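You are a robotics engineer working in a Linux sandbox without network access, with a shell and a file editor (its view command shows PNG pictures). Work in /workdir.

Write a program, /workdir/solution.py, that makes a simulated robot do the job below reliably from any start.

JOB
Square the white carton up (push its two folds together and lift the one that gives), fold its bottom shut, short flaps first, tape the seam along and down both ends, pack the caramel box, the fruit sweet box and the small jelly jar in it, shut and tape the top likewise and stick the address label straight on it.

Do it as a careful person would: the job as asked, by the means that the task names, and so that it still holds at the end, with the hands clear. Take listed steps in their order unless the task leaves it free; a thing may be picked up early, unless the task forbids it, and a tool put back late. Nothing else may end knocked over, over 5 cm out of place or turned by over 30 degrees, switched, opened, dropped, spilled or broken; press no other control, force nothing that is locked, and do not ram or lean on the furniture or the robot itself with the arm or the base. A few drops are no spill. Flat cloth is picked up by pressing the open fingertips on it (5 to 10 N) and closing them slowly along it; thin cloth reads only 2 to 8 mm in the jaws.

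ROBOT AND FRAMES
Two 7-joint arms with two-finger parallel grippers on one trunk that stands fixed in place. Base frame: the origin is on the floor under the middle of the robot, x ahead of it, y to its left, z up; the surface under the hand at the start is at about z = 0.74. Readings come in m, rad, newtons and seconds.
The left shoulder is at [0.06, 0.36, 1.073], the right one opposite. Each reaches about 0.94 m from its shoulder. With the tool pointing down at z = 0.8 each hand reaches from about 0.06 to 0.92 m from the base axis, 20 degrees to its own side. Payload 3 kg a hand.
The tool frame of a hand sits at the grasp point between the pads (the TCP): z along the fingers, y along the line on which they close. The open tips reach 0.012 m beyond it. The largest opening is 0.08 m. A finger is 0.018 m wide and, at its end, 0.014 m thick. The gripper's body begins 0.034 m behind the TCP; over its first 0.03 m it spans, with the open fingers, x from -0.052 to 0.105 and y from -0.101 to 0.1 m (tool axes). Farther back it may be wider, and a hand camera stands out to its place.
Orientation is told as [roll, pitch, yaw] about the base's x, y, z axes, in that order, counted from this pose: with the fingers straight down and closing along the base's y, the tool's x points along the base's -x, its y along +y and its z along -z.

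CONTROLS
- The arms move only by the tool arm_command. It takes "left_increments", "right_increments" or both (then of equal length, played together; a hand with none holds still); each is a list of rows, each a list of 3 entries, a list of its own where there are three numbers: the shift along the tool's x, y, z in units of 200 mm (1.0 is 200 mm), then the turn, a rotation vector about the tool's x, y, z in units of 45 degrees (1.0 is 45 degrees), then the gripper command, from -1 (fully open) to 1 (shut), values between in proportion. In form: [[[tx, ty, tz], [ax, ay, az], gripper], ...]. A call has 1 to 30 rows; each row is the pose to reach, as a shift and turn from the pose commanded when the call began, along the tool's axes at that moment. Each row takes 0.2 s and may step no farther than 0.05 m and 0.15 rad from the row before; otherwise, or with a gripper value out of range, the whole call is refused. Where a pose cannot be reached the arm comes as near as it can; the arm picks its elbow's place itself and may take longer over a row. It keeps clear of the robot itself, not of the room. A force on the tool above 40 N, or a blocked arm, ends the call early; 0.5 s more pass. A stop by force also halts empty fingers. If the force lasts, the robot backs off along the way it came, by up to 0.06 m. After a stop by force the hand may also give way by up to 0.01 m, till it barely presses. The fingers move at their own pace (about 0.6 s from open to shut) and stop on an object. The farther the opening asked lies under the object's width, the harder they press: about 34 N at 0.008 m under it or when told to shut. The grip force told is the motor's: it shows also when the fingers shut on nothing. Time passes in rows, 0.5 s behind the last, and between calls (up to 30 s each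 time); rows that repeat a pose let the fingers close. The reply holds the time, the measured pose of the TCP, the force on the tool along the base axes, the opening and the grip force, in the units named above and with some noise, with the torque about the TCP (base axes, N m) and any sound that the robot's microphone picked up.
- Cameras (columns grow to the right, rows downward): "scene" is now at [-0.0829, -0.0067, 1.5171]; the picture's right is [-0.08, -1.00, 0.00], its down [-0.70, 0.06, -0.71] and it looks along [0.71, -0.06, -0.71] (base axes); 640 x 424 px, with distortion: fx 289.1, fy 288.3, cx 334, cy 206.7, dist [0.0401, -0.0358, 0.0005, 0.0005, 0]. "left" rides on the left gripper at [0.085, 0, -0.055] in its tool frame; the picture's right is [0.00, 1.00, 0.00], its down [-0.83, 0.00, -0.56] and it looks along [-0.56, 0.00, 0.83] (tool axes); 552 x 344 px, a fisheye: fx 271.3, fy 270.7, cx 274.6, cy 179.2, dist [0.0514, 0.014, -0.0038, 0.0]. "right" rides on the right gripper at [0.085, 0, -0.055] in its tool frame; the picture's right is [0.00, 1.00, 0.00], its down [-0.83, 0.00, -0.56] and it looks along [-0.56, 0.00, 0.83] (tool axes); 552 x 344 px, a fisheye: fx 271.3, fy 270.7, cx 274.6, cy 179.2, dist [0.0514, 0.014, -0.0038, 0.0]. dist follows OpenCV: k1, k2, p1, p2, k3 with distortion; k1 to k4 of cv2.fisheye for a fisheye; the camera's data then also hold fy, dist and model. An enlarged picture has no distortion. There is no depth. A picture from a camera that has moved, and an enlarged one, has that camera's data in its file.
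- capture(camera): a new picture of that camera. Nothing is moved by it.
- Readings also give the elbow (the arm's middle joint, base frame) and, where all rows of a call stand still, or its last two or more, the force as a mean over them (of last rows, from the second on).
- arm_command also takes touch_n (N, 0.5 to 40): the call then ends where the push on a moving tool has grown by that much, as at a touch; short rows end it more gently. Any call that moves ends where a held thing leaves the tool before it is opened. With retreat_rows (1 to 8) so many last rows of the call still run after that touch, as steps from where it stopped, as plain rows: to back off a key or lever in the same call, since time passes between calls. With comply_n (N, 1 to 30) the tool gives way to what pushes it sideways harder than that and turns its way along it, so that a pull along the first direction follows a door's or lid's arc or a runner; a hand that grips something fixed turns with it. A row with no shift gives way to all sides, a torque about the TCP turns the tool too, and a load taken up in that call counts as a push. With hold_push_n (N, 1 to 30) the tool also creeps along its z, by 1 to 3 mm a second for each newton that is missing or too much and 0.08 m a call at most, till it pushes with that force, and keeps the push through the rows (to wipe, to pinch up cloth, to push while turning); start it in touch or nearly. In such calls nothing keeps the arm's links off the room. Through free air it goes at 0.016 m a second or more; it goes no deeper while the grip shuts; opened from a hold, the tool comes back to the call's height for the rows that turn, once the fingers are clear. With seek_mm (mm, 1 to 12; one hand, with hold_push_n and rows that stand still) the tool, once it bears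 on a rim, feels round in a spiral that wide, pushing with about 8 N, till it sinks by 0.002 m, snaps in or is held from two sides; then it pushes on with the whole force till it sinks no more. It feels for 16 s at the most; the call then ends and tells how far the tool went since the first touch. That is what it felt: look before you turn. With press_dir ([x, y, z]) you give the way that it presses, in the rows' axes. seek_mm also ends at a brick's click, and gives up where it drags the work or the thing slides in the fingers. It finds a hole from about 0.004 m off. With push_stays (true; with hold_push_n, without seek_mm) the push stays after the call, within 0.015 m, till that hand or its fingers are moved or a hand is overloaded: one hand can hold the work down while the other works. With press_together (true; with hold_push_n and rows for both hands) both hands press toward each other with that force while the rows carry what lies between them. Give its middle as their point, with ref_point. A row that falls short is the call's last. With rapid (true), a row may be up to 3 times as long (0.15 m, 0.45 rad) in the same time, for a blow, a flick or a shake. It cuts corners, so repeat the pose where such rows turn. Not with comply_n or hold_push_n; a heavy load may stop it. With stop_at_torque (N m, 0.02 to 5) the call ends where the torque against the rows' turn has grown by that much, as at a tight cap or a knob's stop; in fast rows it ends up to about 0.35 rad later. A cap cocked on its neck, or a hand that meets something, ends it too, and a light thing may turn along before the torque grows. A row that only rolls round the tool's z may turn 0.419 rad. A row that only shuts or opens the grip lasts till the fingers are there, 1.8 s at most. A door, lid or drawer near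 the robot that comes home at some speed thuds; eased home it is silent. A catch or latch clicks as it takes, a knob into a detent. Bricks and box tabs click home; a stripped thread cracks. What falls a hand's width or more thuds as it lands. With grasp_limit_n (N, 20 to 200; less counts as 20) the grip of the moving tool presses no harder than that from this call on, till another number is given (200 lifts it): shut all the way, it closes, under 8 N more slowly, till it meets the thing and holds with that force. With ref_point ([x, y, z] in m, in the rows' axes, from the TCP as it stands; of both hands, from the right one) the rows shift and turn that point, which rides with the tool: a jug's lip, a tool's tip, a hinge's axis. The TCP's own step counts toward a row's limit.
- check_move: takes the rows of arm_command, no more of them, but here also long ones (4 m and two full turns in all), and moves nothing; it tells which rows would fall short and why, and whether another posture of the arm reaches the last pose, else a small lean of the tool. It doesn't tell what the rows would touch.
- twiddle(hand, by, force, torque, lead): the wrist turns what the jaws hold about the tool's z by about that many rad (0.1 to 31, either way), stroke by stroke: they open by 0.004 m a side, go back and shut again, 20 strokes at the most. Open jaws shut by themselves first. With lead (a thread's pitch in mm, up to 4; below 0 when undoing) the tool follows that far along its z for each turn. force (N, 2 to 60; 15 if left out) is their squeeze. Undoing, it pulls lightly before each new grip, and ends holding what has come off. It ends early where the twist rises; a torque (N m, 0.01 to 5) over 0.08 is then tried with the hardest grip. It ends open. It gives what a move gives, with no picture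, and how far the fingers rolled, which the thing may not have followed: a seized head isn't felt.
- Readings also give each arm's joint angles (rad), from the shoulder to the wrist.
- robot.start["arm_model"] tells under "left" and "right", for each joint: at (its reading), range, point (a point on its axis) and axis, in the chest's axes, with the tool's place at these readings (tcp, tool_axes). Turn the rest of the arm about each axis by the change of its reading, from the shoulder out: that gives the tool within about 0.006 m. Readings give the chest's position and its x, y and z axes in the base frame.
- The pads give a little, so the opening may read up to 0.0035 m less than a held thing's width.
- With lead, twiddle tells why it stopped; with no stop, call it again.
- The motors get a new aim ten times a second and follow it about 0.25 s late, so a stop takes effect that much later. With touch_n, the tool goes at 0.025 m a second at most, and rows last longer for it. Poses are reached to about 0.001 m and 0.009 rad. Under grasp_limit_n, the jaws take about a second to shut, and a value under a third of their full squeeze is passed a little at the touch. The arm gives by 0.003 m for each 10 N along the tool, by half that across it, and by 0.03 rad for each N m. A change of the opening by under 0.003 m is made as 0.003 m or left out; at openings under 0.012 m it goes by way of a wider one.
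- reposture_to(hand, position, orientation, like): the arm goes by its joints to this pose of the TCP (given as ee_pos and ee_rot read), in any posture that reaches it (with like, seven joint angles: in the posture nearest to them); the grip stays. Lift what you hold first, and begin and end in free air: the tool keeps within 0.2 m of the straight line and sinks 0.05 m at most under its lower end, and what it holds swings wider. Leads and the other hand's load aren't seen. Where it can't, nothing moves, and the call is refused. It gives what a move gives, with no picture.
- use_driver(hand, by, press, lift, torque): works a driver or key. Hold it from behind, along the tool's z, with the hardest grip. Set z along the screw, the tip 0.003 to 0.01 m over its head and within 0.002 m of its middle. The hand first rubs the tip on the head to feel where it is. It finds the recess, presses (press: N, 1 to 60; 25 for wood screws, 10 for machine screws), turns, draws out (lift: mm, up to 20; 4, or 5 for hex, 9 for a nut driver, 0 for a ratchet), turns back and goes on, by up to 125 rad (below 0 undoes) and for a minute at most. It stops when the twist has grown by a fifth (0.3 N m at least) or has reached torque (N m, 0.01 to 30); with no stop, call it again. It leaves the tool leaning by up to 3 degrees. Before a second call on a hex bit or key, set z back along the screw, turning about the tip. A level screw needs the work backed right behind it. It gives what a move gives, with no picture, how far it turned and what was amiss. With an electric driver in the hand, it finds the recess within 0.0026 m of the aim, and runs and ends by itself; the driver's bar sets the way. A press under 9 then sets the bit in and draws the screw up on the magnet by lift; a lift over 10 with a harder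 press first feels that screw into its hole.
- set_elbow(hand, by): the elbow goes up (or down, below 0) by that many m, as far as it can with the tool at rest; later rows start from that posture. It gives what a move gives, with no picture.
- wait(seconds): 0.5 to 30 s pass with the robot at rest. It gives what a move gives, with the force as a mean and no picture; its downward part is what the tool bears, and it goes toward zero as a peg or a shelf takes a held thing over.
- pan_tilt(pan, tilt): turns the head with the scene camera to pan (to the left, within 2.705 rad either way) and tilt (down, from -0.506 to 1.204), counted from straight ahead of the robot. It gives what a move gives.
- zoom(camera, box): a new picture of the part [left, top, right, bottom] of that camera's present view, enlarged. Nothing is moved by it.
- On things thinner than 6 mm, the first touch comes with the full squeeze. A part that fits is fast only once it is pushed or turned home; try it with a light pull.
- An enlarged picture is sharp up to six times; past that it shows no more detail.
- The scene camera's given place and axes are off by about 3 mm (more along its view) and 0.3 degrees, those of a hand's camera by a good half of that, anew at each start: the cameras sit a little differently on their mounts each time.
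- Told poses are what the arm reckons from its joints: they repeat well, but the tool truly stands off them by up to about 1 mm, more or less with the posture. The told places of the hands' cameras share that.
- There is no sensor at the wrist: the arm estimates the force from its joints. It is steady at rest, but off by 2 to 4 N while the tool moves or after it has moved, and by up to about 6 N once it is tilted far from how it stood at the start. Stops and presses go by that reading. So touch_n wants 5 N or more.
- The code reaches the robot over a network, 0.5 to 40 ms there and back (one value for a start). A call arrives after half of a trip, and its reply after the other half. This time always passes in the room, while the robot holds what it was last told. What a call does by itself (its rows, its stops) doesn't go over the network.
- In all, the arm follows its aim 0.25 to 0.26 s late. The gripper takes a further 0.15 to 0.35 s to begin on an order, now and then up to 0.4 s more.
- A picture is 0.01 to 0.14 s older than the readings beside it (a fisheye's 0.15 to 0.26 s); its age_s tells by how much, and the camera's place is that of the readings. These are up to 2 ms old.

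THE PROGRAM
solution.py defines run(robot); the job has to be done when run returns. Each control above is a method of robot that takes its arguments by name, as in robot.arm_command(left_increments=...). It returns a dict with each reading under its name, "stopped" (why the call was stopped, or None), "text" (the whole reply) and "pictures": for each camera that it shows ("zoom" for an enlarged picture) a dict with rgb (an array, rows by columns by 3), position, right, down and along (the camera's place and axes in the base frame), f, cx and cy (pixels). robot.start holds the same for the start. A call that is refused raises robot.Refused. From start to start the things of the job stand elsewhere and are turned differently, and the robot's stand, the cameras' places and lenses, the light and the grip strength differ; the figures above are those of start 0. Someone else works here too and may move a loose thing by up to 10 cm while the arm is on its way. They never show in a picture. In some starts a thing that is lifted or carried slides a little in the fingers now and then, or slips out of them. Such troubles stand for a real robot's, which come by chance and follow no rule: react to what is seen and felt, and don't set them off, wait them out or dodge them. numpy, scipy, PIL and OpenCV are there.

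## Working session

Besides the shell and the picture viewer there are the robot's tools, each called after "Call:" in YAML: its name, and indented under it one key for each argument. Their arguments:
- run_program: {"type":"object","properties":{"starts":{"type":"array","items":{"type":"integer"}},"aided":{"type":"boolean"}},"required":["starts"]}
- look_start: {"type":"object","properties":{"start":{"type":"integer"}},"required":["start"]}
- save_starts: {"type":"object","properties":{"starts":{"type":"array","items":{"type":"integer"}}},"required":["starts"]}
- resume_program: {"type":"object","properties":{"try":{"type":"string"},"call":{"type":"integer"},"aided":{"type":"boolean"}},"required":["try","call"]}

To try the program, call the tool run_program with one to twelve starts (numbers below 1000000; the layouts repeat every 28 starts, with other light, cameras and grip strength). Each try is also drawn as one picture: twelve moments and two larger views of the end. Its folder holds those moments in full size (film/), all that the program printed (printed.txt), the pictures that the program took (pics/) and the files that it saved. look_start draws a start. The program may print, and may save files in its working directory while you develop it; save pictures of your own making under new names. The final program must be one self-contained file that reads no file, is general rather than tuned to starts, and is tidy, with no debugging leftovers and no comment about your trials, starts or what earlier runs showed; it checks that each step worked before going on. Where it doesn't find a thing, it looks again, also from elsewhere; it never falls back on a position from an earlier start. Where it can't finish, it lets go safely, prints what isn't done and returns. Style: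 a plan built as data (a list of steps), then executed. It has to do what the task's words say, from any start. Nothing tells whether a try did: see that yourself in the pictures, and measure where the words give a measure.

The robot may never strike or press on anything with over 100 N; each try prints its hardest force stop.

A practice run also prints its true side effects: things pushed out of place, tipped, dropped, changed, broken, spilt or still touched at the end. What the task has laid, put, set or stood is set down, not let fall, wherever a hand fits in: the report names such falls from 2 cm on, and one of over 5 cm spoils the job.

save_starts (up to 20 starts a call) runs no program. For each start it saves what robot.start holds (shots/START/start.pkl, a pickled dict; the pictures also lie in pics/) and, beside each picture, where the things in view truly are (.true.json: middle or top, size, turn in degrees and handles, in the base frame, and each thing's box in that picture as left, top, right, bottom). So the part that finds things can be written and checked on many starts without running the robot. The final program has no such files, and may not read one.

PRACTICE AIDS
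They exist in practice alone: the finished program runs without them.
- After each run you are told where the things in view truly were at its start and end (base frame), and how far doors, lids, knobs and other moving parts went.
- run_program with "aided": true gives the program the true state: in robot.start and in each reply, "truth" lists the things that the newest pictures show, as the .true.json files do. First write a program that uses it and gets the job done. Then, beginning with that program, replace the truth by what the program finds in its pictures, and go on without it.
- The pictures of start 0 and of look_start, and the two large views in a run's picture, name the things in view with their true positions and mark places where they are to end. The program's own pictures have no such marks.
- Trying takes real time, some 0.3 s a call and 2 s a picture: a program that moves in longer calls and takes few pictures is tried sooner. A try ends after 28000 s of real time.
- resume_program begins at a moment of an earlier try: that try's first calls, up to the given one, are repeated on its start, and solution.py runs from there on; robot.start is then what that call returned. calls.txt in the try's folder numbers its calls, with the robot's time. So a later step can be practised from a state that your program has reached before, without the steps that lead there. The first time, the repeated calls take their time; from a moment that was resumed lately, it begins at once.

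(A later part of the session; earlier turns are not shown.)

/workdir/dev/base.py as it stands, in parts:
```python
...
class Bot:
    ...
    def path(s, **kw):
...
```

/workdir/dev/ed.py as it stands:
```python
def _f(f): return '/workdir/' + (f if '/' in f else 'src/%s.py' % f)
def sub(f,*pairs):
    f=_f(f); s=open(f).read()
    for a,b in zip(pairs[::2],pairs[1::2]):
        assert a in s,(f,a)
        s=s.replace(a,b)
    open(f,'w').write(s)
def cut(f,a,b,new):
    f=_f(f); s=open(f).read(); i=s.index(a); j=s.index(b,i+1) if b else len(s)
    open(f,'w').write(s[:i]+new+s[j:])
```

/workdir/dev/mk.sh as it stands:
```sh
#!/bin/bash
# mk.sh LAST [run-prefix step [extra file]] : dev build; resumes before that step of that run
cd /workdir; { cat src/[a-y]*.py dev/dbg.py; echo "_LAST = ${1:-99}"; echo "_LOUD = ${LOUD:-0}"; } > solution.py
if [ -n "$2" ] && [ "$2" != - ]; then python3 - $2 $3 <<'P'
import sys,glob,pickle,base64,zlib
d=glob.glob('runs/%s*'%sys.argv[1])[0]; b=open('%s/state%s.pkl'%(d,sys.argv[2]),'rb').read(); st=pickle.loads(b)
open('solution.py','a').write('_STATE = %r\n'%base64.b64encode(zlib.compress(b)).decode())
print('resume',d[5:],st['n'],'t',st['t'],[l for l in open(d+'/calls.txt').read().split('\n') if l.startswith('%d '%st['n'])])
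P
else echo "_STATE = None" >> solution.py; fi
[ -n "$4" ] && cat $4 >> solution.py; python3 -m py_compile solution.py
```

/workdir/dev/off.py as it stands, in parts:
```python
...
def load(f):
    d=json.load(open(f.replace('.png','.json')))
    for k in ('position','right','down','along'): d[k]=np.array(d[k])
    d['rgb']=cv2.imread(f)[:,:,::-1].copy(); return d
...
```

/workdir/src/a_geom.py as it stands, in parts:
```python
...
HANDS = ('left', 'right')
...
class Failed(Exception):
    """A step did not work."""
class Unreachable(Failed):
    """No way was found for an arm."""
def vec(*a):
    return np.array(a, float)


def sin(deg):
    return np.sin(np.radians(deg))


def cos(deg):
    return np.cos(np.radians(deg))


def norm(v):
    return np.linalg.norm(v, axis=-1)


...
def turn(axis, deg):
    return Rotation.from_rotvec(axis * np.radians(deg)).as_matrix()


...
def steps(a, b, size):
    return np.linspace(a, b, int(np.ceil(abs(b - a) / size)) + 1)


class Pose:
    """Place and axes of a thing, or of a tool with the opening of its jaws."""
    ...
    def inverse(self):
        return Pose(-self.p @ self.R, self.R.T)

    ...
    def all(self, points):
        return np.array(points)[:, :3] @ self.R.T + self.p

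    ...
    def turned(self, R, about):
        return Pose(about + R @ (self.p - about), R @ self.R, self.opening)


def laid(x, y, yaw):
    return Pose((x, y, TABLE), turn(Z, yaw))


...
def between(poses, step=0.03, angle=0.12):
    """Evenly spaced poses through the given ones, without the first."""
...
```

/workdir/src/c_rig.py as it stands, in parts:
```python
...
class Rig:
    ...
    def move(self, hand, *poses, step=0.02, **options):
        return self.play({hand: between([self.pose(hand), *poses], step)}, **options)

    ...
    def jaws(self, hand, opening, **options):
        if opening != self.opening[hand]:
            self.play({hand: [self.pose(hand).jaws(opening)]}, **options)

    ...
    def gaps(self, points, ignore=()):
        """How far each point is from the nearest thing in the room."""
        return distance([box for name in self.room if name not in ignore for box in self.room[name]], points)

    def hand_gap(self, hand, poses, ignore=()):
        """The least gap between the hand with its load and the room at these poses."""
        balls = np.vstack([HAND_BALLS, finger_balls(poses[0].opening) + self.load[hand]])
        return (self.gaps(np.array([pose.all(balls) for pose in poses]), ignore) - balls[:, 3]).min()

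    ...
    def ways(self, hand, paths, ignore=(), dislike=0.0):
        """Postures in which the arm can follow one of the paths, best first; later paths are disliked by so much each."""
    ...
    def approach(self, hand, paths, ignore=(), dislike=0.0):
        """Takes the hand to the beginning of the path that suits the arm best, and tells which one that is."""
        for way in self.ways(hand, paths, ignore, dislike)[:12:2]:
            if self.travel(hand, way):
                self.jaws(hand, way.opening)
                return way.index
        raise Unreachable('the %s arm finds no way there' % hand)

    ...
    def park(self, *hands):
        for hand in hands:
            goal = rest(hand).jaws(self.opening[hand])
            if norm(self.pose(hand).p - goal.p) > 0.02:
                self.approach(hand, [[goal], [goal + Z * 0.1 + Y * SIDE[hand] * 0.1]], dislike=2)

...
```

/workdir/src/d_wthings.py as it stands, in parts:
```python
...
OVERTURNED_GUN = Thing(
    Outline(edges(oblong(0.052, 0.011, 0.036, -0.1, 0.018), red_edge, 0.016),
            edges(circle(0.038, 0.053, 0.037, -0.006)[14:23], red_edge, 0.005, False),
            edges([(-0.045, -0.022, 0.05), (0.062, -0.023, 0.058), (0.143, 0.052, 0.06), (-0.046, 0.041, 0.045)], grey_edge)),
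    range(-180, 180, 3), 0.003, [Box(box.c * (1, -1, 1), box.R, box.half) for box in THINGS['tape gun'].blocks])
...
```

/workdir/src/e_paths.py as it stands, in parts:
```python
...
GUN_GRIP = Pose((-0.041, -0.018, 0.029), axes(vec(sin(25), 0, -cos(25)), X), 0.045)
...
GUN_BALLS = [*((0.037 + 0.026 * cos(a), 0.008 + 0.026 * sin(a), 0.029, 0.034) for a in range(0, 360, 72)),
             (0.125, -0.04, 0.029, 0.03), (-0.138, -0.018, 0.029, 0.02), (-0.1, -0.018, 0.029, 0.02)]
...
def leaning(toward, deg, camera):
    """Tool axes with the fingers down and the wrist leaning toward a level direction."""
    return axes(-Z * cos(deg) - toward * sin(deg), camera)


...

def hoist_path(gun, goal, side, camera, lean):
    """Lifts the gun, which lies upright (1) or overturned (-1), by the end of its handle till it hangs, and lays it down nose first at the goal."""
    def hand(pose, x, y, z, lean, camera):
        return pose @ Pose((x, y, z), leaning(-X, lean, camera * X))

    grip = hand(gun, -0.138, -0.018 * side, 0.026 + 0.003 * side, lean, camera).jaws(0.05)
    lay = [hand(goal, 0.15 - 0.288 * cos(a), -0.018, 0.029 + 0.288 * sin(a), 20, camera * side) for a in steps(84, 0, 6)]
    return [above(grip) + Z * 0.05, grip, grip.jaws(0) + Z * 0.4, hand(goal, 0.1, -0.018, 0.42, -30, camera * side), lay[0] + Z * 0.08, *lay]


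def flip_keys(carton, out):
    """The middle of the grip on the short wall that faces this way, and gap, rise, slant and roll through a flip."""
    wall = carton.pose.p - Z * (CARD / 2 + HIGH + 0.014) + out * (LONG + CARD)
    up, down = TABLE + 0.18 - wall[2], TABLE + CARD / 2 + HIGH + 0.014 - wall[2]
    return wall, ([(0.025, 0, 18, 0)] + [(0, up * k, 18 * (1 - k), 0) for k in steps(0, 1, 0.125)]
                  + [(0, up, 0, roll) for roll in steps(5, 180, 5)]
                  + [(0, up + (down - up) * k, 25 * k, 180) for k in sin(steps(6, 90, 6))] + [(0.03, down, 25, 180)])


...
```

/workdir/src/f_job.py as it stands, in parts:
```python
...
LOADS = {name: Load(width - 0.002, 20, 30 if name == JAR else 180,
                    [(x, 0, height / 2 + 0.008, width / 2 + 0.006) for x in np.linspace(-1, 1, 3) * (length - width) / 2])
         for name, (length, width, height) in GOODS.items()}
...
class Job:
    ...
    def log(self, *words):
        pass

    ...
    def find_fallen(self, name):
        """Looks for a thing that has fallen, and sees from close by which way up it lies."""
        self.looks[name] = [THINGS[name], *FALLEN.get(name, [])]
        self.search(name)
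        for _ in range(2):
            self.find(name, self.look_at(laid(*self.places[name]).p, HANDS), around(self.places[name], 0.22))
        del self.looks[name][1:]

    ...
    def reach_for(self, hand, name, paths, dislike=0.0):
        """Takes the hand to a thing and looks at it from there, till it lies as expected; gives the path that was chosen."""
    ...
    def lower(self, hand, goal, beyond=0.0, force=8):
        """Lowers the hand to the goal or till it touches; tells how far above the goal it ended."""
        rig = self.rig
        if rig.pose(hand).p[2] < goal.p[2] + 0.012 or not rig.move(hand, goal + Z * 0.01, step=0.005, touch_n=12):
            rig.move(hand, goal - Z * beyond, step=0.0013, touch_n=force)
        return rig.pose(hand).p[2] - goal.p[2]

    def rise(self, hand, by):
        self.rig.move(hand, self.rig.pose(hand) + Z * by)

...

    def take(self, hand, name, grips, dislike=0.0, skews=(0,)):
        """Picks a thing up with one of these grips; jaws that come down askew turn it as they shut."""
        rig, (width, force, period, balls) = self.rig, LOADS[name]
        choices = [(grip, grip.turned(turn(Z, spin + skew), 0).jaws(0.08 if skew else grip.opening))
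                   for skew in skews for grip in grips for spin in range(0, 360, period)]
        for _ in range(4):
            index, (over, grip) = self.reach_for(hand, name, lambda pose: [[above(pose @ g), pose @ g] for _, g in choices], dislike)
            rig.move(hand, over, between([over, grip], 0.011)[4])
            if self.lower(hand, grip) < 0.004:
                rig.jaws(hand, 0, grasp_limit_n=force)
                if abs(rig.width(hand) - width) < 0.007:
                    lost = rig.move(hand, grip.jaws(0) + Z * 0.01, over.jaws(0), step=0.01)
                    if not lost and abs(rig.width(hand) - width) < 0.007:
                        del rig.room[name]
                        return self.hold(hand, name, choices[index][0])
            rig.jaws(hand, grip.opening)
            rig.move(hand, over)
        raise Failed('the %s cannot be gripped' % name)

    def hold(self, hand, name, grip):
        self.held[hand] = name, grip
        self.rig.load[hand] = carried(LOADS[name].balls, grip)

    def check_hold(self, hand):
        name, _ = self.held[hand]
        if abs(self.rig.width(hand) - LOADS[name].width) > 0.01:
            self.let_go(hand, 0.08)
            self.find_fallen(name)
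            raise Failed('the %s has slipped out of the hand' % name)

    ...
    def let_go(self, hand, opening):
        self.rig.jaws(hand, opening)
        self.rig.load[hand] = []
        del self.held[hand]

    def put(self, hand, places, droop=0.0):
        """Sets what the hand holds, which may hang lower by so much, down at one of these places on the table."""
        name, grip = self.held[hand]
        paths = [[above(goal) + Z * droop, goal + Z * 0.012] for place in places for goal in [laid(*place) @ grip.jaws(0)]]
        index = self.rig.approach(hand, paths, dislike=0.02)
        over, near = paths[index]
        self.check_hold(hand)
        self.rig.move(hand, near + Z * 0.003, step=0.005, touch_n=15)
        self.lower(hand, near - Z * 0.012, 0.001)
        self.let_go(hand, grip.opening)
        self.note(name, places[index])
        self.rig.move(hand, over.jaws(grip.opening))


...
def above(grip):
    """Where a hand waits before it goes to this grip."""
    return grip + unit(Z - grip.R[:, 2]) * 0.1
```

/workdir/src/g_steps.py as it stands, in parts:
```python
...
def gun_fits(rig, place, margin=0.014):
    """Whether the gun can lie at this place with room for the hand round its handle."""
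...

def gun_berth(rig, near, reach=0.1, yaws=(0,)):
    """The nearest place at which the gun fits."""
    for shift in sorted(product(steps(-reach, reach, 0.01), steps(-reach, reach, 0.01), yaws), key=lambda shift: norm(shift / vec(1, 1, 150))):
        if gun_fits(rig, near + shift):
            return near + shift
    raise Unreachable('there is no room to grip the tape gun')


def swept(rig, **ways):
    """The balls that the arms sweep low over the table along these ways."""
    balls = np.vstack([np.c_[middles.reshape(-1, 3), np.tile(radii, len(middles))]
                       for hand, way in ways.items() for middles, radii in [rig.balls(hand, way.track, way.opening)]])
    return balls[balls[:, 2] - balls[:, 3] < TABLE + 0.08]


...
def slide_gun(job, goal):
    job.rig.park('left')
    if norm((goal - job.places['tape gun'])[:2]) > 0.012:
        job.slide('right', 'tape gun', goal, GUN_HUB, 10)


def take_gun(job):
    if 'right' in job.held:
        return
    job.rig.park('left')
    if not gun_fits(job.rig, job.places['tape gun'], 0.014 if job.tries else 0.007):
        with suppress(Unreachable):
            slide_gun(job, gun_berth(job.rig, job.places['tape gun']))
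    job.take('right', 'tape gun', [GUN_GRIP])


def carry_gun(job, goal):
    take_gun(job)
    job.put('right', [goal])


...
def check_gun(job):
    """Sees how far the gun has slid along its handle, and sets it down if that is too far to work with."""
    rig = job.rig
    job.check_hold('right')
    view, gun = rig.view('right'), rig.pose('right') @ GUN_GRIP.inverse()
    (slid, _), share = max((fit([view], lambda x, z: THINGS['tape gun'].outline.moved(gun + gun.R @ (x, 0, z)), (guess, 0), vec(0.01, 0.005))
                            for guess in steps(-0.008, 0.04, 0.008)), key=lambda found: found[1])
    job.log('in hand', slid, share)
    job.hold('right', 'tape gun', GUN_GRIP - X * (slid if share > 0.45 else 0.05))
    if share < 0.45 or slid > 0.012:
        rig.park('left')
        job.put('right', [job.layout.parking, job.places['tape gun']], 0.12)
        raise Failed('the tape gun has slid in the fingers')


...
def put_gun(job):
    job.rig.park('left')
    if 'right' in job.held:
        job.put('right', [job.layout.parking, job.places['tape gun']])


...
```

```bash
cd /workdir && export OMP_NUM_THREADS=1 && python3 - <<'P'
exec(open('/workdir/dev/ed.py').read())
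cut('e_paths','def hoist_path(','def flip_keys(','''# Ways to grip the end of the gun's handle: the side on which the hand's camera is, and how far the hand leans.
HOISTS = [*product((1, -1), (0, 20, -20)), (1, 45)]


def hoist_paths(gun, side):
    """Lifts the gun, which lies upright (1) or overturned (-1), by the end of its handle till it hangs."""
    grips = [gun @ Pose((-0.138, -0.018 * side, 0.026 + 0.003 * side), leaning(-X, lean, camera * X), 0.05) for camera, lean in HOISTS]
    return [[above(grip) + Z * 0.05, grip, grip.jaws(0) + Z * 0.33] for grip in grips]


def landing_path(goal, camera):
    """Swings the nose of the hanging gun forward, and lays the gun down nose first."""
    arc = [goal @ Pose((0.15 - 0.288 * cos(a), -0.018, 0.029 + 0.288 * sin(a)), leaning(-X, 20, camera * X)) for a in steps(84, 0, 6)]
    return [goal @ Pose((0.1, -0.018, 0.37), leaning(-X, -25, camera * X)), arc[0] + Z * 0.03, *arc]


''')
cut('g_steps','def gun_berth(','def swept(','''def gun_berth(rig, near, reach=0.1, yaws=(0,), fits=gun_fits):
    """The nearest place at which the gun fits."""
    for shift in sorted(product(steps(-reach, reach, 0.01), steps(-reach, reach, 0.01), yaws), key=lambda shift: norm(shift / vec(1, 1, 150))):
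        if fits(rig, near + shift):
            return near + shift
    raise Unreachable('there is no room to grip the tape gun')


def gun_places(job):
    """Where the gun may be set down: where it waits, or else near there."""
    return [job.layout.parking + shift for shift in sorted(product((0, 0.03, 0.06), (0, 0.03, 0.06), (0, -20)), key=norm)]


''')
cut('g_steps','def take_gun(','def carry_gun(','''def hoist_gun(job, side):
    """Takes the gun, which has fallen this side up, back to where it waits."""
    def hoistable(rig, place):
        return (rig.gaps(laid(*place).all(GUN_BALLS), ['table', 'tape gun', 'leaflet']).min() > 0.025
                and rig.ways('right', hoist_paths(laid(*place), side), ['tape gun'], 1))

    rig = job.rig
    slide_gun(job, gun_berth(rig, job.places['tape gun'], 0.15, fits=hoistable))
    index, (over, grip, up) = job.reach_for('right', 'tape gun', lambda gun: hoist_paths(gun, side), 0.05)
    if not job.grasp('right', 'tape gun', over, grip, up, 20):
        raise Failed('the fallen tape gun cannot be gripped')
    job.hold('right', 'tape gun', laid(*job.places['tape gun']).inverse() @ grip)
    rig.load['right'] = [(0, 0, z, 0.08) for z in (0.13, 0.23)]
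    paths = [landing_path(laid(*place), HOISTS[index][0] * side) for place in gun_places(job)]
    index = rig.approach('right', paths, ['table'], 0.02)
    job.check_hold('right')
    job.log('hanging', job.gunlog())
    rig.move('right', *paths[index][:-1], step=0.005, touch_n=15)
    job.lower('right', paths[index][-1], 0.002)
    job.log('landed', job.gunlog())
    job.let_go('right', 0.05)
    job.rise('right', 0.1)
    job.find_fallen('tape gun')


def take_gun(job):
    if 'right' in job.held:
        return
    for _ in range(3):
        job.rig.park('left')
        if job.looks['tape gun'][0] is OVERTURNED_GUN:
            hoist_gun(job, -1)
            continue
        with suppress(Unreachable):
            if not gun_fits(job.rig, job.places['tape gun'], 0.014 if job.tries else 0.007):
                slide_gun(job, gun_berth(job.rig, job.places['tape gun']))
            return job.take('right', 'tape gun', [GUN_GRIP])
        hoist_gun(job, 1)
    raise Failed('the tape gun does not lie so that it can be taken')


''')
sub('g_steps','''(slid if share > 0.45 else 0.05))
    if share < 0.45 or''','''(slid if share > 0.33 else 0.05))
    if share < 0.33 or''',
"job.put('right', [job.layout.parking, job.places['tape gun']], 0.12)","job.put('right', gun_places(job), 0.12)",
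"job.put('right', [job.layout.parking, job.places['tape gun']])","job.put('right', gun_places(job))")
cut('f_job','    def take(self','    def hold(self','''    def grasp(self, hand, name, over, grip, up, force):
        """Comes down on a thing, shuts the jaws and lifts it; tells whether it came along."""
        rig, width = self.rig, LOADS[name].width
        rig.move(hand, over, between([over, grip], 0.011)[-6])
        if self.lower(hand, grip) < 0.004:
            rig.jaws(hand, 0, grasp_limit_n=force)
            if abs(rig.width(hand) - width) < 0.007:
                lost = rig.move(hand, grip.jaws(0) + Z * 0.01, up.jaws(0), step=0.01)
                if not lost and abs(rig.width(hand) - width) < 0.007:
                    del rig.room[name]
                    return True
        rig.jaws(hand, grip.opening)
        rig.move(hand, up.jaws(grip.opening))
        return False

    def take(self, hand, name, grips, dislike=0.0, skews=(0,)):
        """Picks a thing up with one of these grips; jaws that come down askew turn it as they shut."""
        choices = [(grip, grip.turned(turn(Z, spin + skew), 0).jaws(0.08 if skew else grip.opening))
                   for skew in skews for grip in grips for spin in range(0, 360, LOADS[name].period)]
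        for _ in range(4):
            index, (over, grip) = self.reach_for(hand, name, lambda pose: [[above(pose @ g), pose @ g] for _, g in choices], dislike)
            if self.grasp(hand, name, over, grip, over, LOADS[name].force):
                return self.hold(hand, name, choices[index][0])
        raise Failed('the %s cannot be gripped' % name)

''')
sub('f_job','''index = self.rig.approach(hand, paths, dislike=0.02)
        over, near''','''index = self.rig.approach(hand, paths, dislike=dislike)
        over, near''','def put(self, hand, places, droop=0.0):','def put(self, hand, places, dislike=0.02, droop=0.0):')
sub('g_steps',"job.put('right', gun_places(job), 0.12)","job.put('right', gun_places(job), droop=0.12)","job.put('right', gun_places(job))","job.put('right', gun_places(job), 5)")
P
cat > /tmp/x1.py <<'P'
def extra(job):
    rig=job.rig; job.held={}; rig.load={'left':[],'right':[]}; rig.opening={h:0.08 for h in HANDS}
    job.find_fallen('tape gun')
    take_gun(job)
    put_gun(job)
P
LOUD=1 dev/mk.sh 5 078_start34 11 /tmp/x1.py
```

```text
resume 078_start34 173 t 382.1 ['173 382.1 s arm_command']
```

Call:
resume_program:
  try: "078_start34"
  call: 186
  aided: true

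```text
start 34: the program ran to its end; ended at 512 s after 74 calls; force stops 0; side effects: none; picture: runs/080_start34/film.png
truly, at the start (base frame, m): white carton middle [0.689, -0.012, 0.742], turned -74.0 degrees; caramel box middle [0.607, 0.225, 0.757], turned 29.0 degrees; white carton inside top [0.643, -0.025, 0.828], turned -74.0 degrees; fruit sweet box middle [0.712, 0.355, 0.755], turned 55.0 degrees; small jelly jar middle [0.826, 0.174, 0.769], turned 67.0 degrees; address label middle [0.566, -0.535, 0.815], turned -100.0 degrees; white carton back bottom flap middle [0.642, -0.201, 0.752], turned to 0.0 degrees (shut 90.0, open 0.0); white carton left bottom flap middle [0.59, -0.003, 0.749], turned to 0.0 degrees (shut 90.0, open 0.0); white carton left wall middle [0.679, 0.022, 0.749], turned to 2.0 degrees (shut 90.0, open 0.0); white carton front bottom flap middle [0.596, -0.038, 0.742], turned to 0.0 degrees (shut 90.0, open 0.0); white carton back wall middle [0.735, -0.175, 0.752], turned to 178.0 degrees (shut 90.0, open 0.0); white carton left top flap middle [0.768, 0.047, 0.749], turned to 0.0 degrees (shut 90.0, open 0.0); red tape gun middle [0.714, -0.362, 0.769], turned 0.0 degrees; label feeder middle [0.591, -0.54, 0.777], turned -100.0 degrees; white carton front top flap middle [0.781, 0.014, 0.742], turned to 0.0 degrees (shut 90.0, open 0.0)
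truly, at the end (base frame, m): white carton middle [0.512, 0.007, 0.879], turned -56.0 degrees; caramel box middle [0.536, 0.558, 0.757], turned 0.0 degrees; white carton inside top [0.584, 0.055, 0.926], turned -56.0 degrees; fruit sweet box middle [0.656, 0.557, 0.755], turned 89.0 degrees; small jelly jar middle [0.849, 0.554, 0.769], turned 85.0 degrees; address label middle [0.566, -0.535, 0.815], turned -100.0 degrees
truly, parts that move: white carton back bottom flap turns from 90 (shut) to 0 (open) degrees: 0 at the start, 0 to 41.6 on the way, 41.6 at the end; white carton left bottom flap turns from 90 (shut) to 0 (open) degrees: 0 at the start, 0 to 96.8 on the way, 96.8 at the end; white carton left wall turns from 90 (shut) to 0 (open) degrees: 2 at the start, 2 to 88.9 on the way, 88.9 at the end; white carton front bottom flap turns from 90 (shut) to 0 (open) degrees: 0 at the start, 0 to 42.6 on the way, 42.6 at the end; white carton back wall turns from 90 (shut) to 0 (open) degrees: 178 at the start, 91.1 to 178 on the way, 91.1 at the end; white carton left top flap turns from 90 (shut) to 0 (open) degrees: 0 at the start, 0 to 0 on the way, 0 at the end; white carton front top flap turns from 90 (shut) to 0 (open) degrees: 0 at the start, 0 to 0.5 on the way, 0.5 at the end; white carton right wall turns from 90 (shut) to 0 (open) degrees: 88.9 at the start, 88.9 to 88.9 on the way, 88.9 at the end
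  find tape gun [  0.838  -0.143 -60.702] 0.54 0.63 
  find tape gun [  0.844  -0.143 -61.062] 0.54 0.65 ERR 2,1/-1.1
  find tape gun [  0.843  -0.144 -60.809] 0.54 0.64 ERR 1,0/-0.8
  find tape gun [  0.843  -0.147 -61.241] 0.65 0.72 ERR 1,-3/-1.2
  !MOVED #191 red tape gun [ 0.842 -0.143  0.769] [0.804, -0.158, 0.769] -60.0 180
  find tape gun [  0.8    -0.161 -60.709] 0.82 0.75 ERR -2,-2/-0.7
  find tape gun [ 0.68  -0.043 77.45 ] 0.31 0.25 ERR -122,116/-42.6
  find tape gun [  0.798  -0.157 -61.953] 0.67 0.63 ERR -4,2/-2.0
  find tape gun [ 0.676 -0.035 78.087] 0.30 0.18 ERR -126,124/-41.9
  find tape gun [  0.798  -0.158 -61.752] 0.67 0.63 ERR -4,1/-1.8
  find tape gun [ 0.678 -0.052 74.908] 0.28 0.25 ERR -124,107/-45.1
  find tape gun [  0.797  -0.158 -61.767] 0.67 0.63 ERR -5,1/-1.8
  find tape gun [ 0.675 -0.038 78.039] 0.29 0.21 ERR -127,121/-42.0
  find tape gun [  0.798  -0.157 -62.069] 0.67 0.64 ERR -4,2/-2.1
ERROR ion.py", line 2350, in run
    if 'extra' in globals(): extra(job)
                             ~~~~~^^^^^
  File "solution.py", line 2360, in extra
    take_gun(job)
    ~~~~~~~~^^^^^
  File "solution.py", line 1848, in take_gun
    hoist_gun(job, -1)
    ~~~~~~~~~^^^^^^^^^
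  File "solution.py", line 1825, in hoist_gun
    index, (over, grip, up) = job.reach_for('right', 'tape gun', lambda gun: hoist_paths(gun, side), 0.05)
                              ~~~~~~~~~~~~~^^^^^^^^^^^^^^^^^^^^^^^^^^^^^^^^^^^^^^^^^^^^^^^^^^^^^^^^^^^^^^^
  File "solution.py", line 1229, in reach_for
    raise Failed('the %s does not stay where it is' % name)
<run_path>.Failed: the tape gun does not stay where it is
```

```bash
cd /workdir && python3 - <<'P'
exec(open('/workdir/dev/ed.py').read())
sub('g_steps','''    index, (over, grip, up) = job.reach_for('right', 'tape gun', lambda gun: hoist_paths(gun, side), 0.05)
    if not job.grasp('right', 'tape gun', over, grip, up, 20):
        raise Failed('the fallen tape gun cannot be gripped')
    job.hold('right', 'tape gun', laid(*job.places['tape gun']).inverse() @ grip)
''','''    paths = hoist_paths(laid(*job.places['tape gun']), side)
    index = rig.approach('right', paths, ['tape gun'], 0.05)
    if not job.grasp('right', 'tape gun', *paths[index], 20):
        return job.find_fallen('tape gun')
    job.hold('right', 'tape gun', laid(*job.places['tape gun']).inverse() @ paths[index][1])
''')
P
LOUD=1 dev/mk.sh 5 078_start34 11 /tmp/x1.py
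```

```text
resume 078_start34 173 t 382.1 ['173 382.1 s arm_command']
```

Call:
resume_program:
  try: "078_start34"
  call: 186
  aided: true

```text
start 34: the program ran to its end; ended at 571 s after 106 calls; force stops 0; side effects: none; picture: runs/081_start34/film.png
truly, at the start (base frame, m): white carton middle [0.689, -0.012, 0.742], turned -74.0 degrees; caramel box middle [0.607, 0.225, 0.757], turned 29.0 degrees; white carton inside top [0.643, -0.025, 0.828], turned -74.0 degrees; fruit sweet box middle [0.712, 0.355, 0.755], turned 55.0 degrees; small jelly jar middle [0.826, 0.174, 0.769], turned 67.0 degrees; address label middle [0.566, -0.535, 0.815], turned -100.0 degrees; white carton back bottom flap middle [0.642, -0.201, 0.752], turned to 0.0 degrees (shut 90.0, open 0.0); white carton left bottom flap middle [0.59, -0.003, 0.749], turned to 0.0 degrees (shut 90.0, open 0.0); white carton left wall middle [0.679, 0.022, 0.749], turned to 2.0 degrees (shut 90.0, open 0.0); white carton front bottom flap middle [0.596, -0.038, 0.742], turned to 0.0 degrees (shut 90.0, open 0.0); white carton back wall middle [0.735, -0.175, 0.752], turned to 178.0 degrees (shut 90.0, open 0.0); white carton left top flap middle [0.768, 0.047, 0.749], turned to 0.0 degrees (shut 90.0, open 0.0); red tape gun middle [0.714, -0.362, 0.769], turned 0.0 degrees; label feeder middle [0.591, -0.54, 0.777], turned -100.0 degrees; white carton front top flap middle [0.781, 0.014, 0.742], turned to 0.0 degrees (shut 90.0, open 0.0)
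truly, at the end (base frame, m): white carton middle [0.505, 0.016, 0.879], turned -56.0 degrees; white carton inside top [0.578, 0.064, 0.926], turned -56.0 degrees; address label middle [0.566, -0.535, 0.815], turned -100.0 degrees; white carton right bottom flap middle [0.624, -0.003, 0.924], turned to 95.3 degrees (shut 90.0, open 0.0); white carton right wall middle [0.647, -0.04, 0.879], turned to 87.7 degrees (shut 90.0, open 0.0); white carton back bottom flap middle [0.63, 0.091, 0.965], turned to 41.1 degrees (shut 90.0, open 0.0); white carton back wall middle [0.654, 0.107, 0.879], turned to 92.3 degrees (shut 90.0, open 0.0); white carton front bottom flap middle [0.529, 0.032, 0.964], turned to 41.8 degrees (shut 90.0, open 0.0); white carton right top flap middle [0.646, -0.039, 0.787], turned to 0.8 degrees (shut 90.0, open 0.0); red tape gun middle [0.797, -0.163, 0.767], turned -61.0 degrees; white carton left bottom flap middle [0.534, 0.127, 0.923], turned to 96.8 degrees (shut 90.0, open 0.0); white carton back top flap middle [0.653, 0.107, 0.783], turned to 0.5 degrees (shut 90.0, open 0.0); white carton left wall middle [0.512, 0.163, 0.879], turned to 87.7 degrees (shut 90.0, open 0.0); white carton front top flap middle [0.506, 0.017, 0.783], turned to 0.5 degrees (shut 90.0, open 0.0); leaflet middle [1.043, -0.025, 0.873], turned -95.0 degrees; white carton left top flap middle [0.512, 0.163, 0.787], turned to 0.0 degrees (shut 90.0, open 0.0)
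truly, parts that move: white carton back bottom flap turns from 90 (shut) to 0 (open) degrees: 0 at the start, 0 to 41.6 on the way, 41.1 at the end; white carton left bottom flap turns from 90 (shut) to 0 (open) degrees: 0 at the start, 0 to 96.8 on the way, 96.8 at the end; white carton left wall turns from 90 (shut) to 0 (open) degrees: 2 at the start, 2 to 88.9 on the way, 87.7 at the end; white carton front bottom flap turns from 90 (shut) to 0 (open) degrees: 0 at the start, 0 to 42.6 on the way, 41.8 at the end; white carton back wall turns from 90 (shut) to 0 (open) degrees: 178 at the start, 91.1 to 178 on the way, 92.3 at the end; white carton left top flap turns from 90 (shut) to 0 (open) degrees: 0 at the start, 0 to 0 on the way, 0 at the end; white carton front top flap turns from 90 (shut) to 0 (open) degrees: 0 at the start, 0 to 0.5 on the way, 0.5 at the end; white carton right wall turns from 90 (shut) to 0 (open) degrees: 88.9 at the start, 87.7 to 88.9 on the way, 87.7 at the end
  find tape gun [  0.839  -0.143 -60.324] 0.54 0.64 
  find tape gun [  0.841  -0.141 -62.23 ] 0.55 0.58 ERR -1,3/-2.2
  find tape gun [  0.843  -0.144 -60.883] 0.55 0.69 ERR 1,-0/-0.9
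  find tape gun [  0.842  -0.146 -61.448] 0.64 0.72 ERR 0,-2/-1.4
  !MOVED #191 red tape gun [ 0.842 -0.143  0.769] [0.806, -0.159, 0.769] -61.0 180
  find tape gun [  0.803  -0.162 -61.032] 0.79 0.67 ERR -2,-3/-0.0
  find tape gun [  0.803  -0.158 -60.274] 0.62 0.63 ERR -2,-1/0.7
  find tape gun [  0.806  -0.158 -61.075] 0.66 0.72 ERR 1,-1/-0.1
  find tape gun [  0.806  -0.158 -60.988] 0.67 0.72 ERR 1,-1/0.0
  find tape gun [  0.804  -0.16  -59.254] 0.76 0.63 ERR -1,-3/1.7
  find tape gun [  0.794  -0.166 -60.06 ] 0.79 0.61 ERR -2,-3/0.9
  find tape gun [  0.794  -0.164 -61.041] 0.66 0.62 ERR -2,-1/-0.0
  find tape gun [  0.796  -0.167 -62.025] 0.88 0.69 ERR 0,-4/-1.0
  find tape gun [  0.798  -0.164 -61.901] 0.66 0.71 ERR 2,-1/-0.9
  find tape gun [  0.794  -0.164 -60.866] 0.66 0.63 ERR -3,-1/0.1
  find tape gun [  0.796  -0.164 -62.075] 0.89 0.73 ERR -1,-1/-1.1
  find tape gun [  0.798  -0.164 -61.845] 0.68 0.73 ERR 1,-1/-0.8
ERROR Traceback (most recent call last):
  File "solution.py", line 2351, in run
    if 'extra' in globals(): extra(job)
                             ~~~~~^^^^^
  File "solution.py", line 2361, in extra
    take_gun(job)
    ~~~~~~~~^^^^^
  File "solution.py", line 1856, in take_gun
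    raise Failed('the tape gun does not lie so that it can be taken')
<run_path>.Failed: the tape gun does not lie so that it can be taken
```

```bash
cd /workdir && awk '$1>=212 && $1<=232' runs/081_start34/calls.txt | cut -c1-200; ls runs/081_start34/film
```

```text
212 446.6 s arm_command
213 448.4 s arm_command
214 450.9 s arm_command
215 452.7 s arm_command
216 456.5 s arm_command
217 458.6 s reposture_to
218 460.4 s reposture_to
219 462.2 s reposture_to
220 462.2 s capture
221 462.2 s zoom
222 462.3 s zoom
223 466.8 s reposture_to
224 469.3 s reposture_to
225 471.1 s arm_command
226 471.3 s capture
227 472.5 s reposture_to
228 472.6 s capture
229 474.9 s reposture_to
230 476.4 s reposture_to
231 477.3 s arm_command
232 477.3 s capture
00_406s.png
01_406s.png
02_407s.png
03_431s.png
04_457s.png
05_462s.png
06_462s.png
07_488s.png
08_511s.png
09_538s.png
10_553s.png
11_571s.png
```

View /workdir/runs/081_start34/film.png

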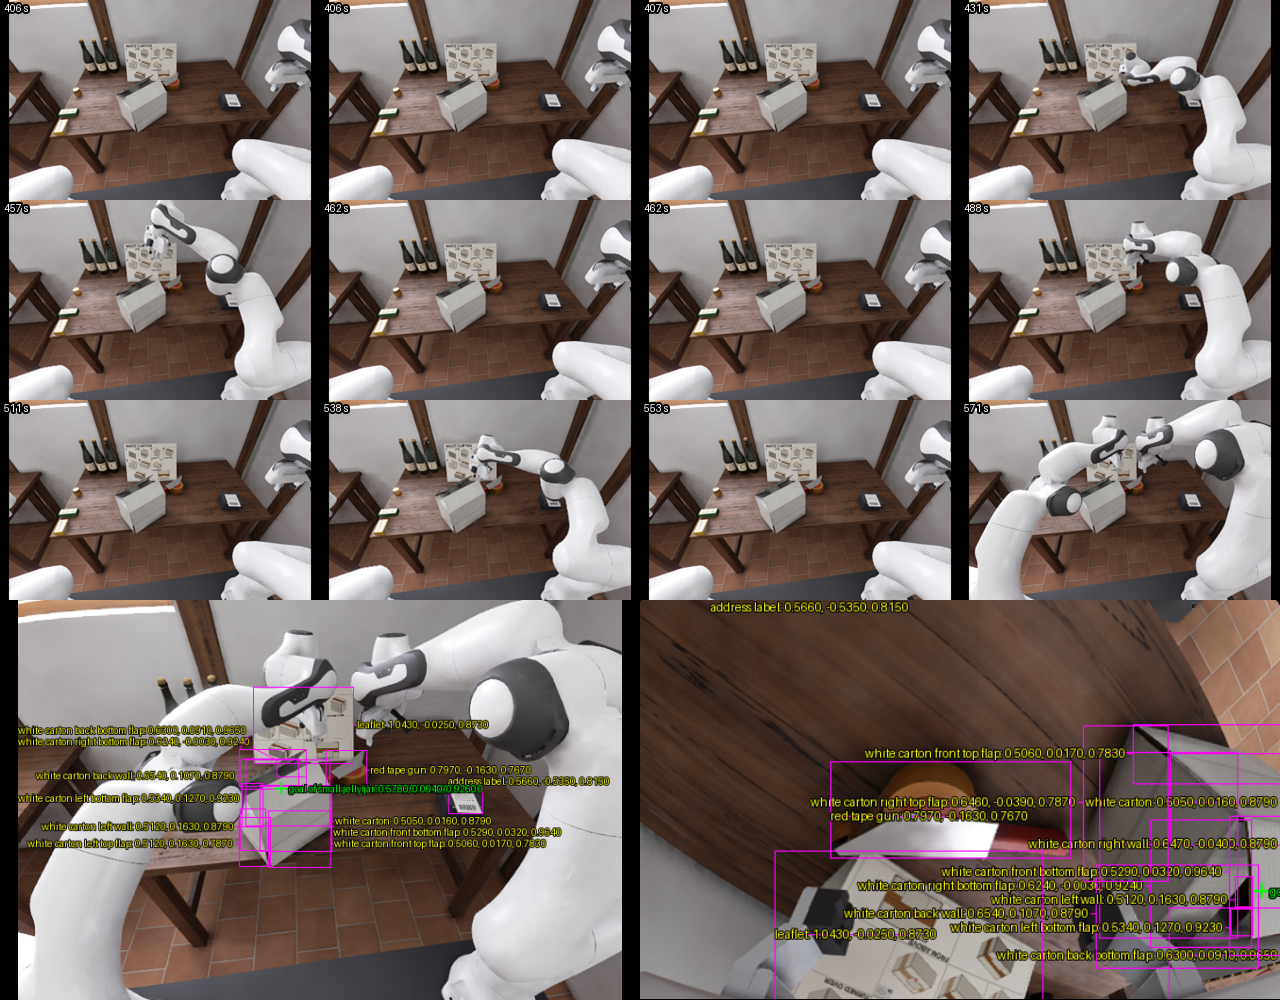

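```bash
cd /workdir && python3 - <<'P'
exec(open('/workdir/dev/ed.py').read())
sub('g_steps','''        return (rig.gaps(laid(*place).all(GUN_BALLS), ['table', 'tape gun', 'leaflet']).min() > 0.025
                and rig.ways('right', hoist_paths(laid(*place), side), ['tape gun'], 1))
''','''        roomy = [path for path in hoist_paths(laid(*place), side) if rig.hand_gap('right', between(path), ['table', 'tape gun']) > 0.03]
        return rig.gaps(laid(*place).all(GUN_BALLS), ['table', 'tape gun', 'leaflet']).min() > 0.025 and rig.ways('right', roomy, ['tape gun'], 1)
''')
sub('f_job','''            rig.jaws(hand, 0, grasp_limit_n=force)
''','''            rig.jaws(hand, 0, grasp_limit_n=force)
            self.log('grasp', rig.width(hand))
''')
P
LOUD=1 dev/mk.sh 5 078_start34 11 /tmp/x1.py
```

```text
resume 078_start34 173 t 382.1 ['173 382.1 s arm_command']
```

Call:
resume_program:
  try: "078_start34"
  call: 186
  aided: true

```text
start 34: the program ran to its end; ended at 468 s after 42 calls; force stops 0; side effects: none; picture: runs/082_start34/film.png
truly, at the start (base frame, m): white carton middle [0.689, -0.012, 0.742], turned -74.0 degrees; caramel box middle [0.607, 0.225, 0.757], turned 29.0 degrees; white carton inside top [0.643, -0.025, 0.828], turned -74.0 degrees; fruit sweet box middle [0.712, 0.355, 0.755], turned 55.0 degrees; small jelly jar middle [0.826, 0.174, 0.769], turned 67.0 degrees; address label middle [0.566, -0.535, 0.815], turned -100.0 degrees; white carton back bottom flap middle [0.642, -0.201, 0.752], turned to 0.0 degrees (shut 90.0, open 0.0); white carton left bottom flap middle [0.59, -0.003, 0.749], turned to 0.0 degrees (shut 90.0, open 0.0); white carton left wall middle [0.679, 0.022, 0.749],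 turned to 2.0 degrees (shut 90.0, open 0.0); white carton front bottom flap middle [0.596, -0.038, 0.742], turned to 0.0 degrees (shut 90.0, open 0.0); white carton back wall middle [0.735, -0.175, 0.752], turned to 178.0 degrees (shut 90.0, open 0.0); white carton left top flap middle [0.768, 0.047, 0.749], turned to 0.0 degrees (shut 90.0, open 0.0); red tape gun middle [0.714, -0.362, 0.769], turned 0.0 degrees; label feeder middle [0.591, -0.54, 0.777], turned -100.0 degrees; white carton front top flap middle [0.781, 0.014, 0.742], turned to 0.0 degrees (shut 90.0, open 0.0)
truly, at the end (base frame, m): white carton middle [0.512, 0.007, 0.879], turned -56.0 degrees; caramel box middle [0.536, 0.558, 0.757], turned 0.0 degrees; white carton inside top [0.584, 0.055, 0.926], turned -56.0 degrees; fruit sweet box middle [0.656, 0.557, 0.755], turned 89.0 degrees; small jelly jar middle [0.849, 0.554, 0.769], turned 85.0 degrees; address label middle [0.566, -0.535, 0.815], turned -100.0 degrees; white carton right wall middle [0.653, -0.047, 0.879], turned to 88.9 degrees (shut 90.0, open 0.0); red tape gun middle [0.813, -0.186, 0.767], turned -61.0 degrees; white carton right bottom flap middle [0.629, -0.011, 0.924], turned to 95.3 degrees (shut 90.0, open 0.0); white carton right top flap middle [0.652, -0.047, 0.787], turned to 0.8 degrees (shut 90.0, open 0.0); white carton front bottom flap middle [0.536, 0.023, 0.964], turned to 42.6 degrees (shut 90.0, open 0.0); white carton back bottom flap middle [0.634, 0.085, 0.964], turned to 41.6 degrees (shut 90.0, open 0.0); label feeder middle [0.591, -0.54, 0.777], turned -100.0 degrees; white carton back wall middle [0.657, 0.101, 0.879], turned to 91.1 degrees (shut 90.0, open 0.0); white carton front top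 flap middle [0.512, 0.007, 0.783], turned to 0.5 degrees (shut 90.0, open 0.0); white carton left bottom flap middle [0.54, 0.119, 0.923], turned to 96.8 degrees (shut 90.0, open 0.0)
truly, parts that move: white carton back bottom flap turns from 90 (shut) to 0 (open) degrees: 0 at the start, 0 to 41.6 on the way, 41.6 at the end; white carton left bottom flap turns from 90 (shut) to 0 (open) degrees: 0 at the start, 0 to 96.8 on the way, 96.8 at the end; white carton left wall turns from 90 (shut) to 0 (open) degrees: 2 at the start, 2 to 2 on the way, 2 at the end; white carton front bottom flap turns from 90 (shut) to 0 (open) degrees: 0 at the start, 0 to 42.6 on the way, 42.6 at the end; white carton back wall turns from 90 (shut) to 0 (open) degrees: 178 at the start, 91.1 to 178 on the way, 91.1 at the end; white carton left top flap turns from 90 (shut) to 0 (open) degrees: 0 at the start, 0 to 0 on the way, 0 at the end; white carton front top flap turns from 90 (shut) to 0 (open) degrees: 0 at the start, 0 to 0.5 on the way, 0.5 at the end; white carton right wall turns from 90 (shut) to 0 (open) degrees: 88.9 at the start, 88.9 to 88.9 on the way, 88.9 at the end
  find tape gun [  0.838  -0.143 -60.583] 0.54 0.61 
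  find tape gun [  0.843  -0.144 -61.007] 0.56 0.64 ERR 1,-0/-1.0
  find tape gun [  0.843  -0.144 -60.898] 0.54 0.67 ERR 1,-0/-0.9
  find tape gun [  0.842  -0.146 -61.589] 0.64 0.70 ERR 0,-2/-1.6
  !MOVED #191 red tape gun [ 0.842 -0.142  0.769] [0.814, -0.186, 0.769] -61.0 180
  find tape gun [  0.812  -0.189 -61.281] 0.85 0.72 ERR -1,-2/-0.3
  find tape gun [  0.811  -0.187 -60.501] 0.64 0.63 ERR -2,-1/0.5
  find tape gun [  0.815  -0.187 -61.214] 0.69 0.71 ERR 2,-1/-0.2
  find tape gun [  0.815  -0.187 -61.014] 0.71 0.73 ERR 2,-1/-0.0
ERROR Traceback (most recent call last):
  File "solution.py", line 2352, in run
    if 'extra' in globals(): extra(job)
                             ~~~~~^^^^^
  File "solution.py", line 2362, in extra
    take_gun(job)
    ~~~~~~~~^^^^^
  File "solution.py", line 1850, in take_gun
    hoist_gun(job, -1)
    ~~~~~~~~~^^^^^^^^^
  File "solution.py", line 1827, in hoist_gun
    index = rig.approach('right', paths, ['tape gun'], 0.05)
  File "solution.py", line 490, in approach
    raise Unreachable('the %s arm finds no way there' % hand)
<run_path>.Unreachable: the right arm finds no way there
```

```bash
cd /workdir && python3 - <<'P'
exec(open('/workdir/dev/ed.py').read())
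sub('e_paths','HOISTS = [*product((1, -1), (0, 20, -20)), (1, 45)]','HOISTS = [(1, 20), (-1, 0), (-1, -20), (-1, 20), (1, 45)]')
sub('g_steps','''        roomy = [path for path in hoist_paths(laid(*place), side) if rig.hand_gap('right', between(path), ['table', 'tape gun']) > 0.03]
''','''        roomy = [[*path, path[-1] + 0.02 * X] for path in hoist_paths(laid(*place), side)
                 if rig.hand_gap('right', between(path), ['table', 'tape gun']) > 0.03]
''')
P
LOUD=1 dev/mk.sh 5 078_start34 11 /tmp/x1.py
```

```text
resume 078_start34 173 t 382.1 ['173 382.1 s arm_command']
```

Call:
resume_program:
  try: "078_start34"
  call: 186
  aided: true

```text
start 34: the program ran to its end; ended at 460 s after 30 calls; force stops 0; side effects: gift gun is still touched; picture: runs/083_start34/film.png
truly, at the start (base frame, m): white carton middle [0.689, -0.012, 0.742], turned -74.0 degrees; caramel box middle [0.607, 0.225, 0.757], turned 29.0 degrees; white carton inside top [0.643, -0.025, 0.828], turned -74.0 degrees; fruit sweet box middle [0.712, 0.355, 0.755], turned 55.0 degrees; small jelly jar middle [0.826, 0.174, 0.769], turned 67.0 degrees; address label middle [0.566, -0.535, 0.815], turned -100.0 degrees; white carton back bottom flap middle [0.642, -0.201, 0.752], turned to 0.0 degrees (shut 90.0, open 0.0); white carton left bottom flap middle [0.59, -0.003, 0.749], turned to 0.0 degrees (shut 90.0, open 0.0); white carton left wall middle [0.679, 0.022, 0.749], turned to 2.0 degrees (shut 90.0, open 0.0); white carton front bottom flap middle [0.596, -0.038, 0.742], turned to 0.0 degrees (shut 90.0, open 0.0); white carton back wall middle [0.735, -0.175, 0.752], turned to 178.0 degrees (shut 90.0, open 0.0); white carton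 left top flap middle [0.768, 0.047, 0.749], turned to 0.0 degrees (shut 90.0, open 0.0); red tape gun middle [0.714, -0.362, 0.769], turned 0.0 degrees; label feeder middle [0.591, -0.54, 0.777], turned -100.0 degrees; white carton front top flap middle [0.781, 0.014, 0.742], turned to 0.0 degrees (shut 90.0, open 0.0)
truly, at the end (base frame, m): white carton middle [0.512, 0.007, 0.879], turned -56.0 degrees; caramel box middle [0.536, 0.558, 0.757], turned 0.0 degrees; white carton inside top [0.584, 0.055, 0.926], turned -56.0 degrees; fruit sweet box middle [0.656, 0.557, 0.755], turned 89.0 degrees; small jelly jar middle [0.849, 0.554, 0.769], turned 85.0 degrees; address label middle [0.566, -0.535, 0.815], turned -100.0 degrees; red tape gun middle [0.751, -0.163, 0.954], turned -59.0 degrees; white carton right bottom flap middle [0.629, -0.011, 0.924], turned to 95.3 degrees (shut 90.0, open 0.0); white carton right wall middle [0.653, -0.047, 0.879], turned to 88.9 degrees (shut 90.0, open 0.0); white carton back bottom flap middle [0.634, 0.085, 0.964], turned to 41.6 degrees (shut 90.0, open 0.0); white carton front bottom flap middle [0.536, 0.023, 0.964], turned to 42.6 degrees (shut 90.0, open 0.0); white carton back wall middle [0.657, 0.101, 0.879], turned to 91.1 degrees (shut 90.0, open 0.0); white carton right top flap middle [0.652, -0.047, 0.787], turned to 0.8 degrees (shut 90.0, open 0.0); white carton left bottom flap middle [0.54, 0.119, 0.923], turned to 96.8 degrees (shut 90.0, open 0.0); white carton back top flap middle [0.657, 0.101, 0.783], turned to 0.5 degrees (shut 90.0, open 0.0); leaflet middle [1.043, -0.025, 0.873], turned -95.0 degrees
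truly, parts that move: white carton back bottom flap turns from 90 (shut) to 0 (open) degrees: 0 at the start, 0 to 41.6 on the way, 41.6 at the end; white carton left bottom flap turns from 90 (shut) to 0 (open) degrees: 0 at the start, 0 to 96.8 on the way, 96.8 at the end; white carton left wall turns from 90 (shut) to 0 (open) degrees: 2 at the start, 2 to 2 on the way, 2 at the end; white carton front bottom flap turns from 90 (shut) to 0 (open) degrees: 0 at the start, 0 to 42.6 on the way, 42.6 at the end; white carton back wall turns from 90 (shut) to 0 (open) degrees: 178 at the start, 91.1 to 178 on the way, 91.1 at the end; white carton left top flap turns from 90 (shut) to 0 (open) degrees: 0 at the start, 0 to 0 on the way, 0 at the end; white carton front top flap turns from 90 (shut) to 0 (open) degrees: 0 at the start, 0 to 0.5 on the way, 0.5 at the end; white carton right wall turns from 90 (shut) to 0 (open) degrees: 88.9 at the start, 88.9 to 88.9 on the way, 88.9 at the end
  find tape gun [  0.839  -0.143 -60.354] 0.54 0.63 
  find tape gun [  0.843  -0.144 -60.995] 0.55 0.66 ERR 1,0/-1.0
  find tape gun [  0.843  -0.144 -60.794] 0.55 0.69 ERR 1,-0/-0.8
  find tape gun [  0.842  -0.147 -61.381] 0.65 0.73 ERR 0,-3/-1.4
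  !MOVED #191 red tape gun [ 0.843 -0.142  0.769] [0.803, -0.247, 0.769] -60.0 180
  find tape gun [  0.801  -0.248 -59.048] 0.81 0.62 ERR -1,-3/1.0
#201 grasp 0.022 F [ 1. 0. -1.] [ 2. 1. -1.] bb=42 fb=43 rb=95 th=88.9 c=[0.585 0.054 0.879] yaw=-55.9 tilt=0.0
  !MOVED #202 red tape gun [ 0.801 -0.246  0.767] [0.75, -0.161, 0.925] -59.0 108
  !MOVED #203 red tape gun [ 0.75  -0.161  0.925] [0.751, -0.163, 0.955] -59.0 109
ERROR Traceback (most recent call last):
  File "solution.py", line 2353, in run
    if 'extra' in globals(): extra(job)
                             ~~~~~^^^^^
  File "solution.py", line 2363, in extra
    take_gun(job)
    ~~~~~~~~^^^^^
  File "solution.py", line 1851, in take_gun
    hoist_gun(job, -1)
    ~~~~~~~~~^^^^^^^^^
  File "solution.py", line 1834, in hoist_gun
    index = rig.approach('right', paths, ['table'], 0.02)
  File "solution.py", line 490, in approach
    raise Unreachable('the %s arm finds no way there' % hand)
<run_path>.Unreachable: the right arm finds no way there
```

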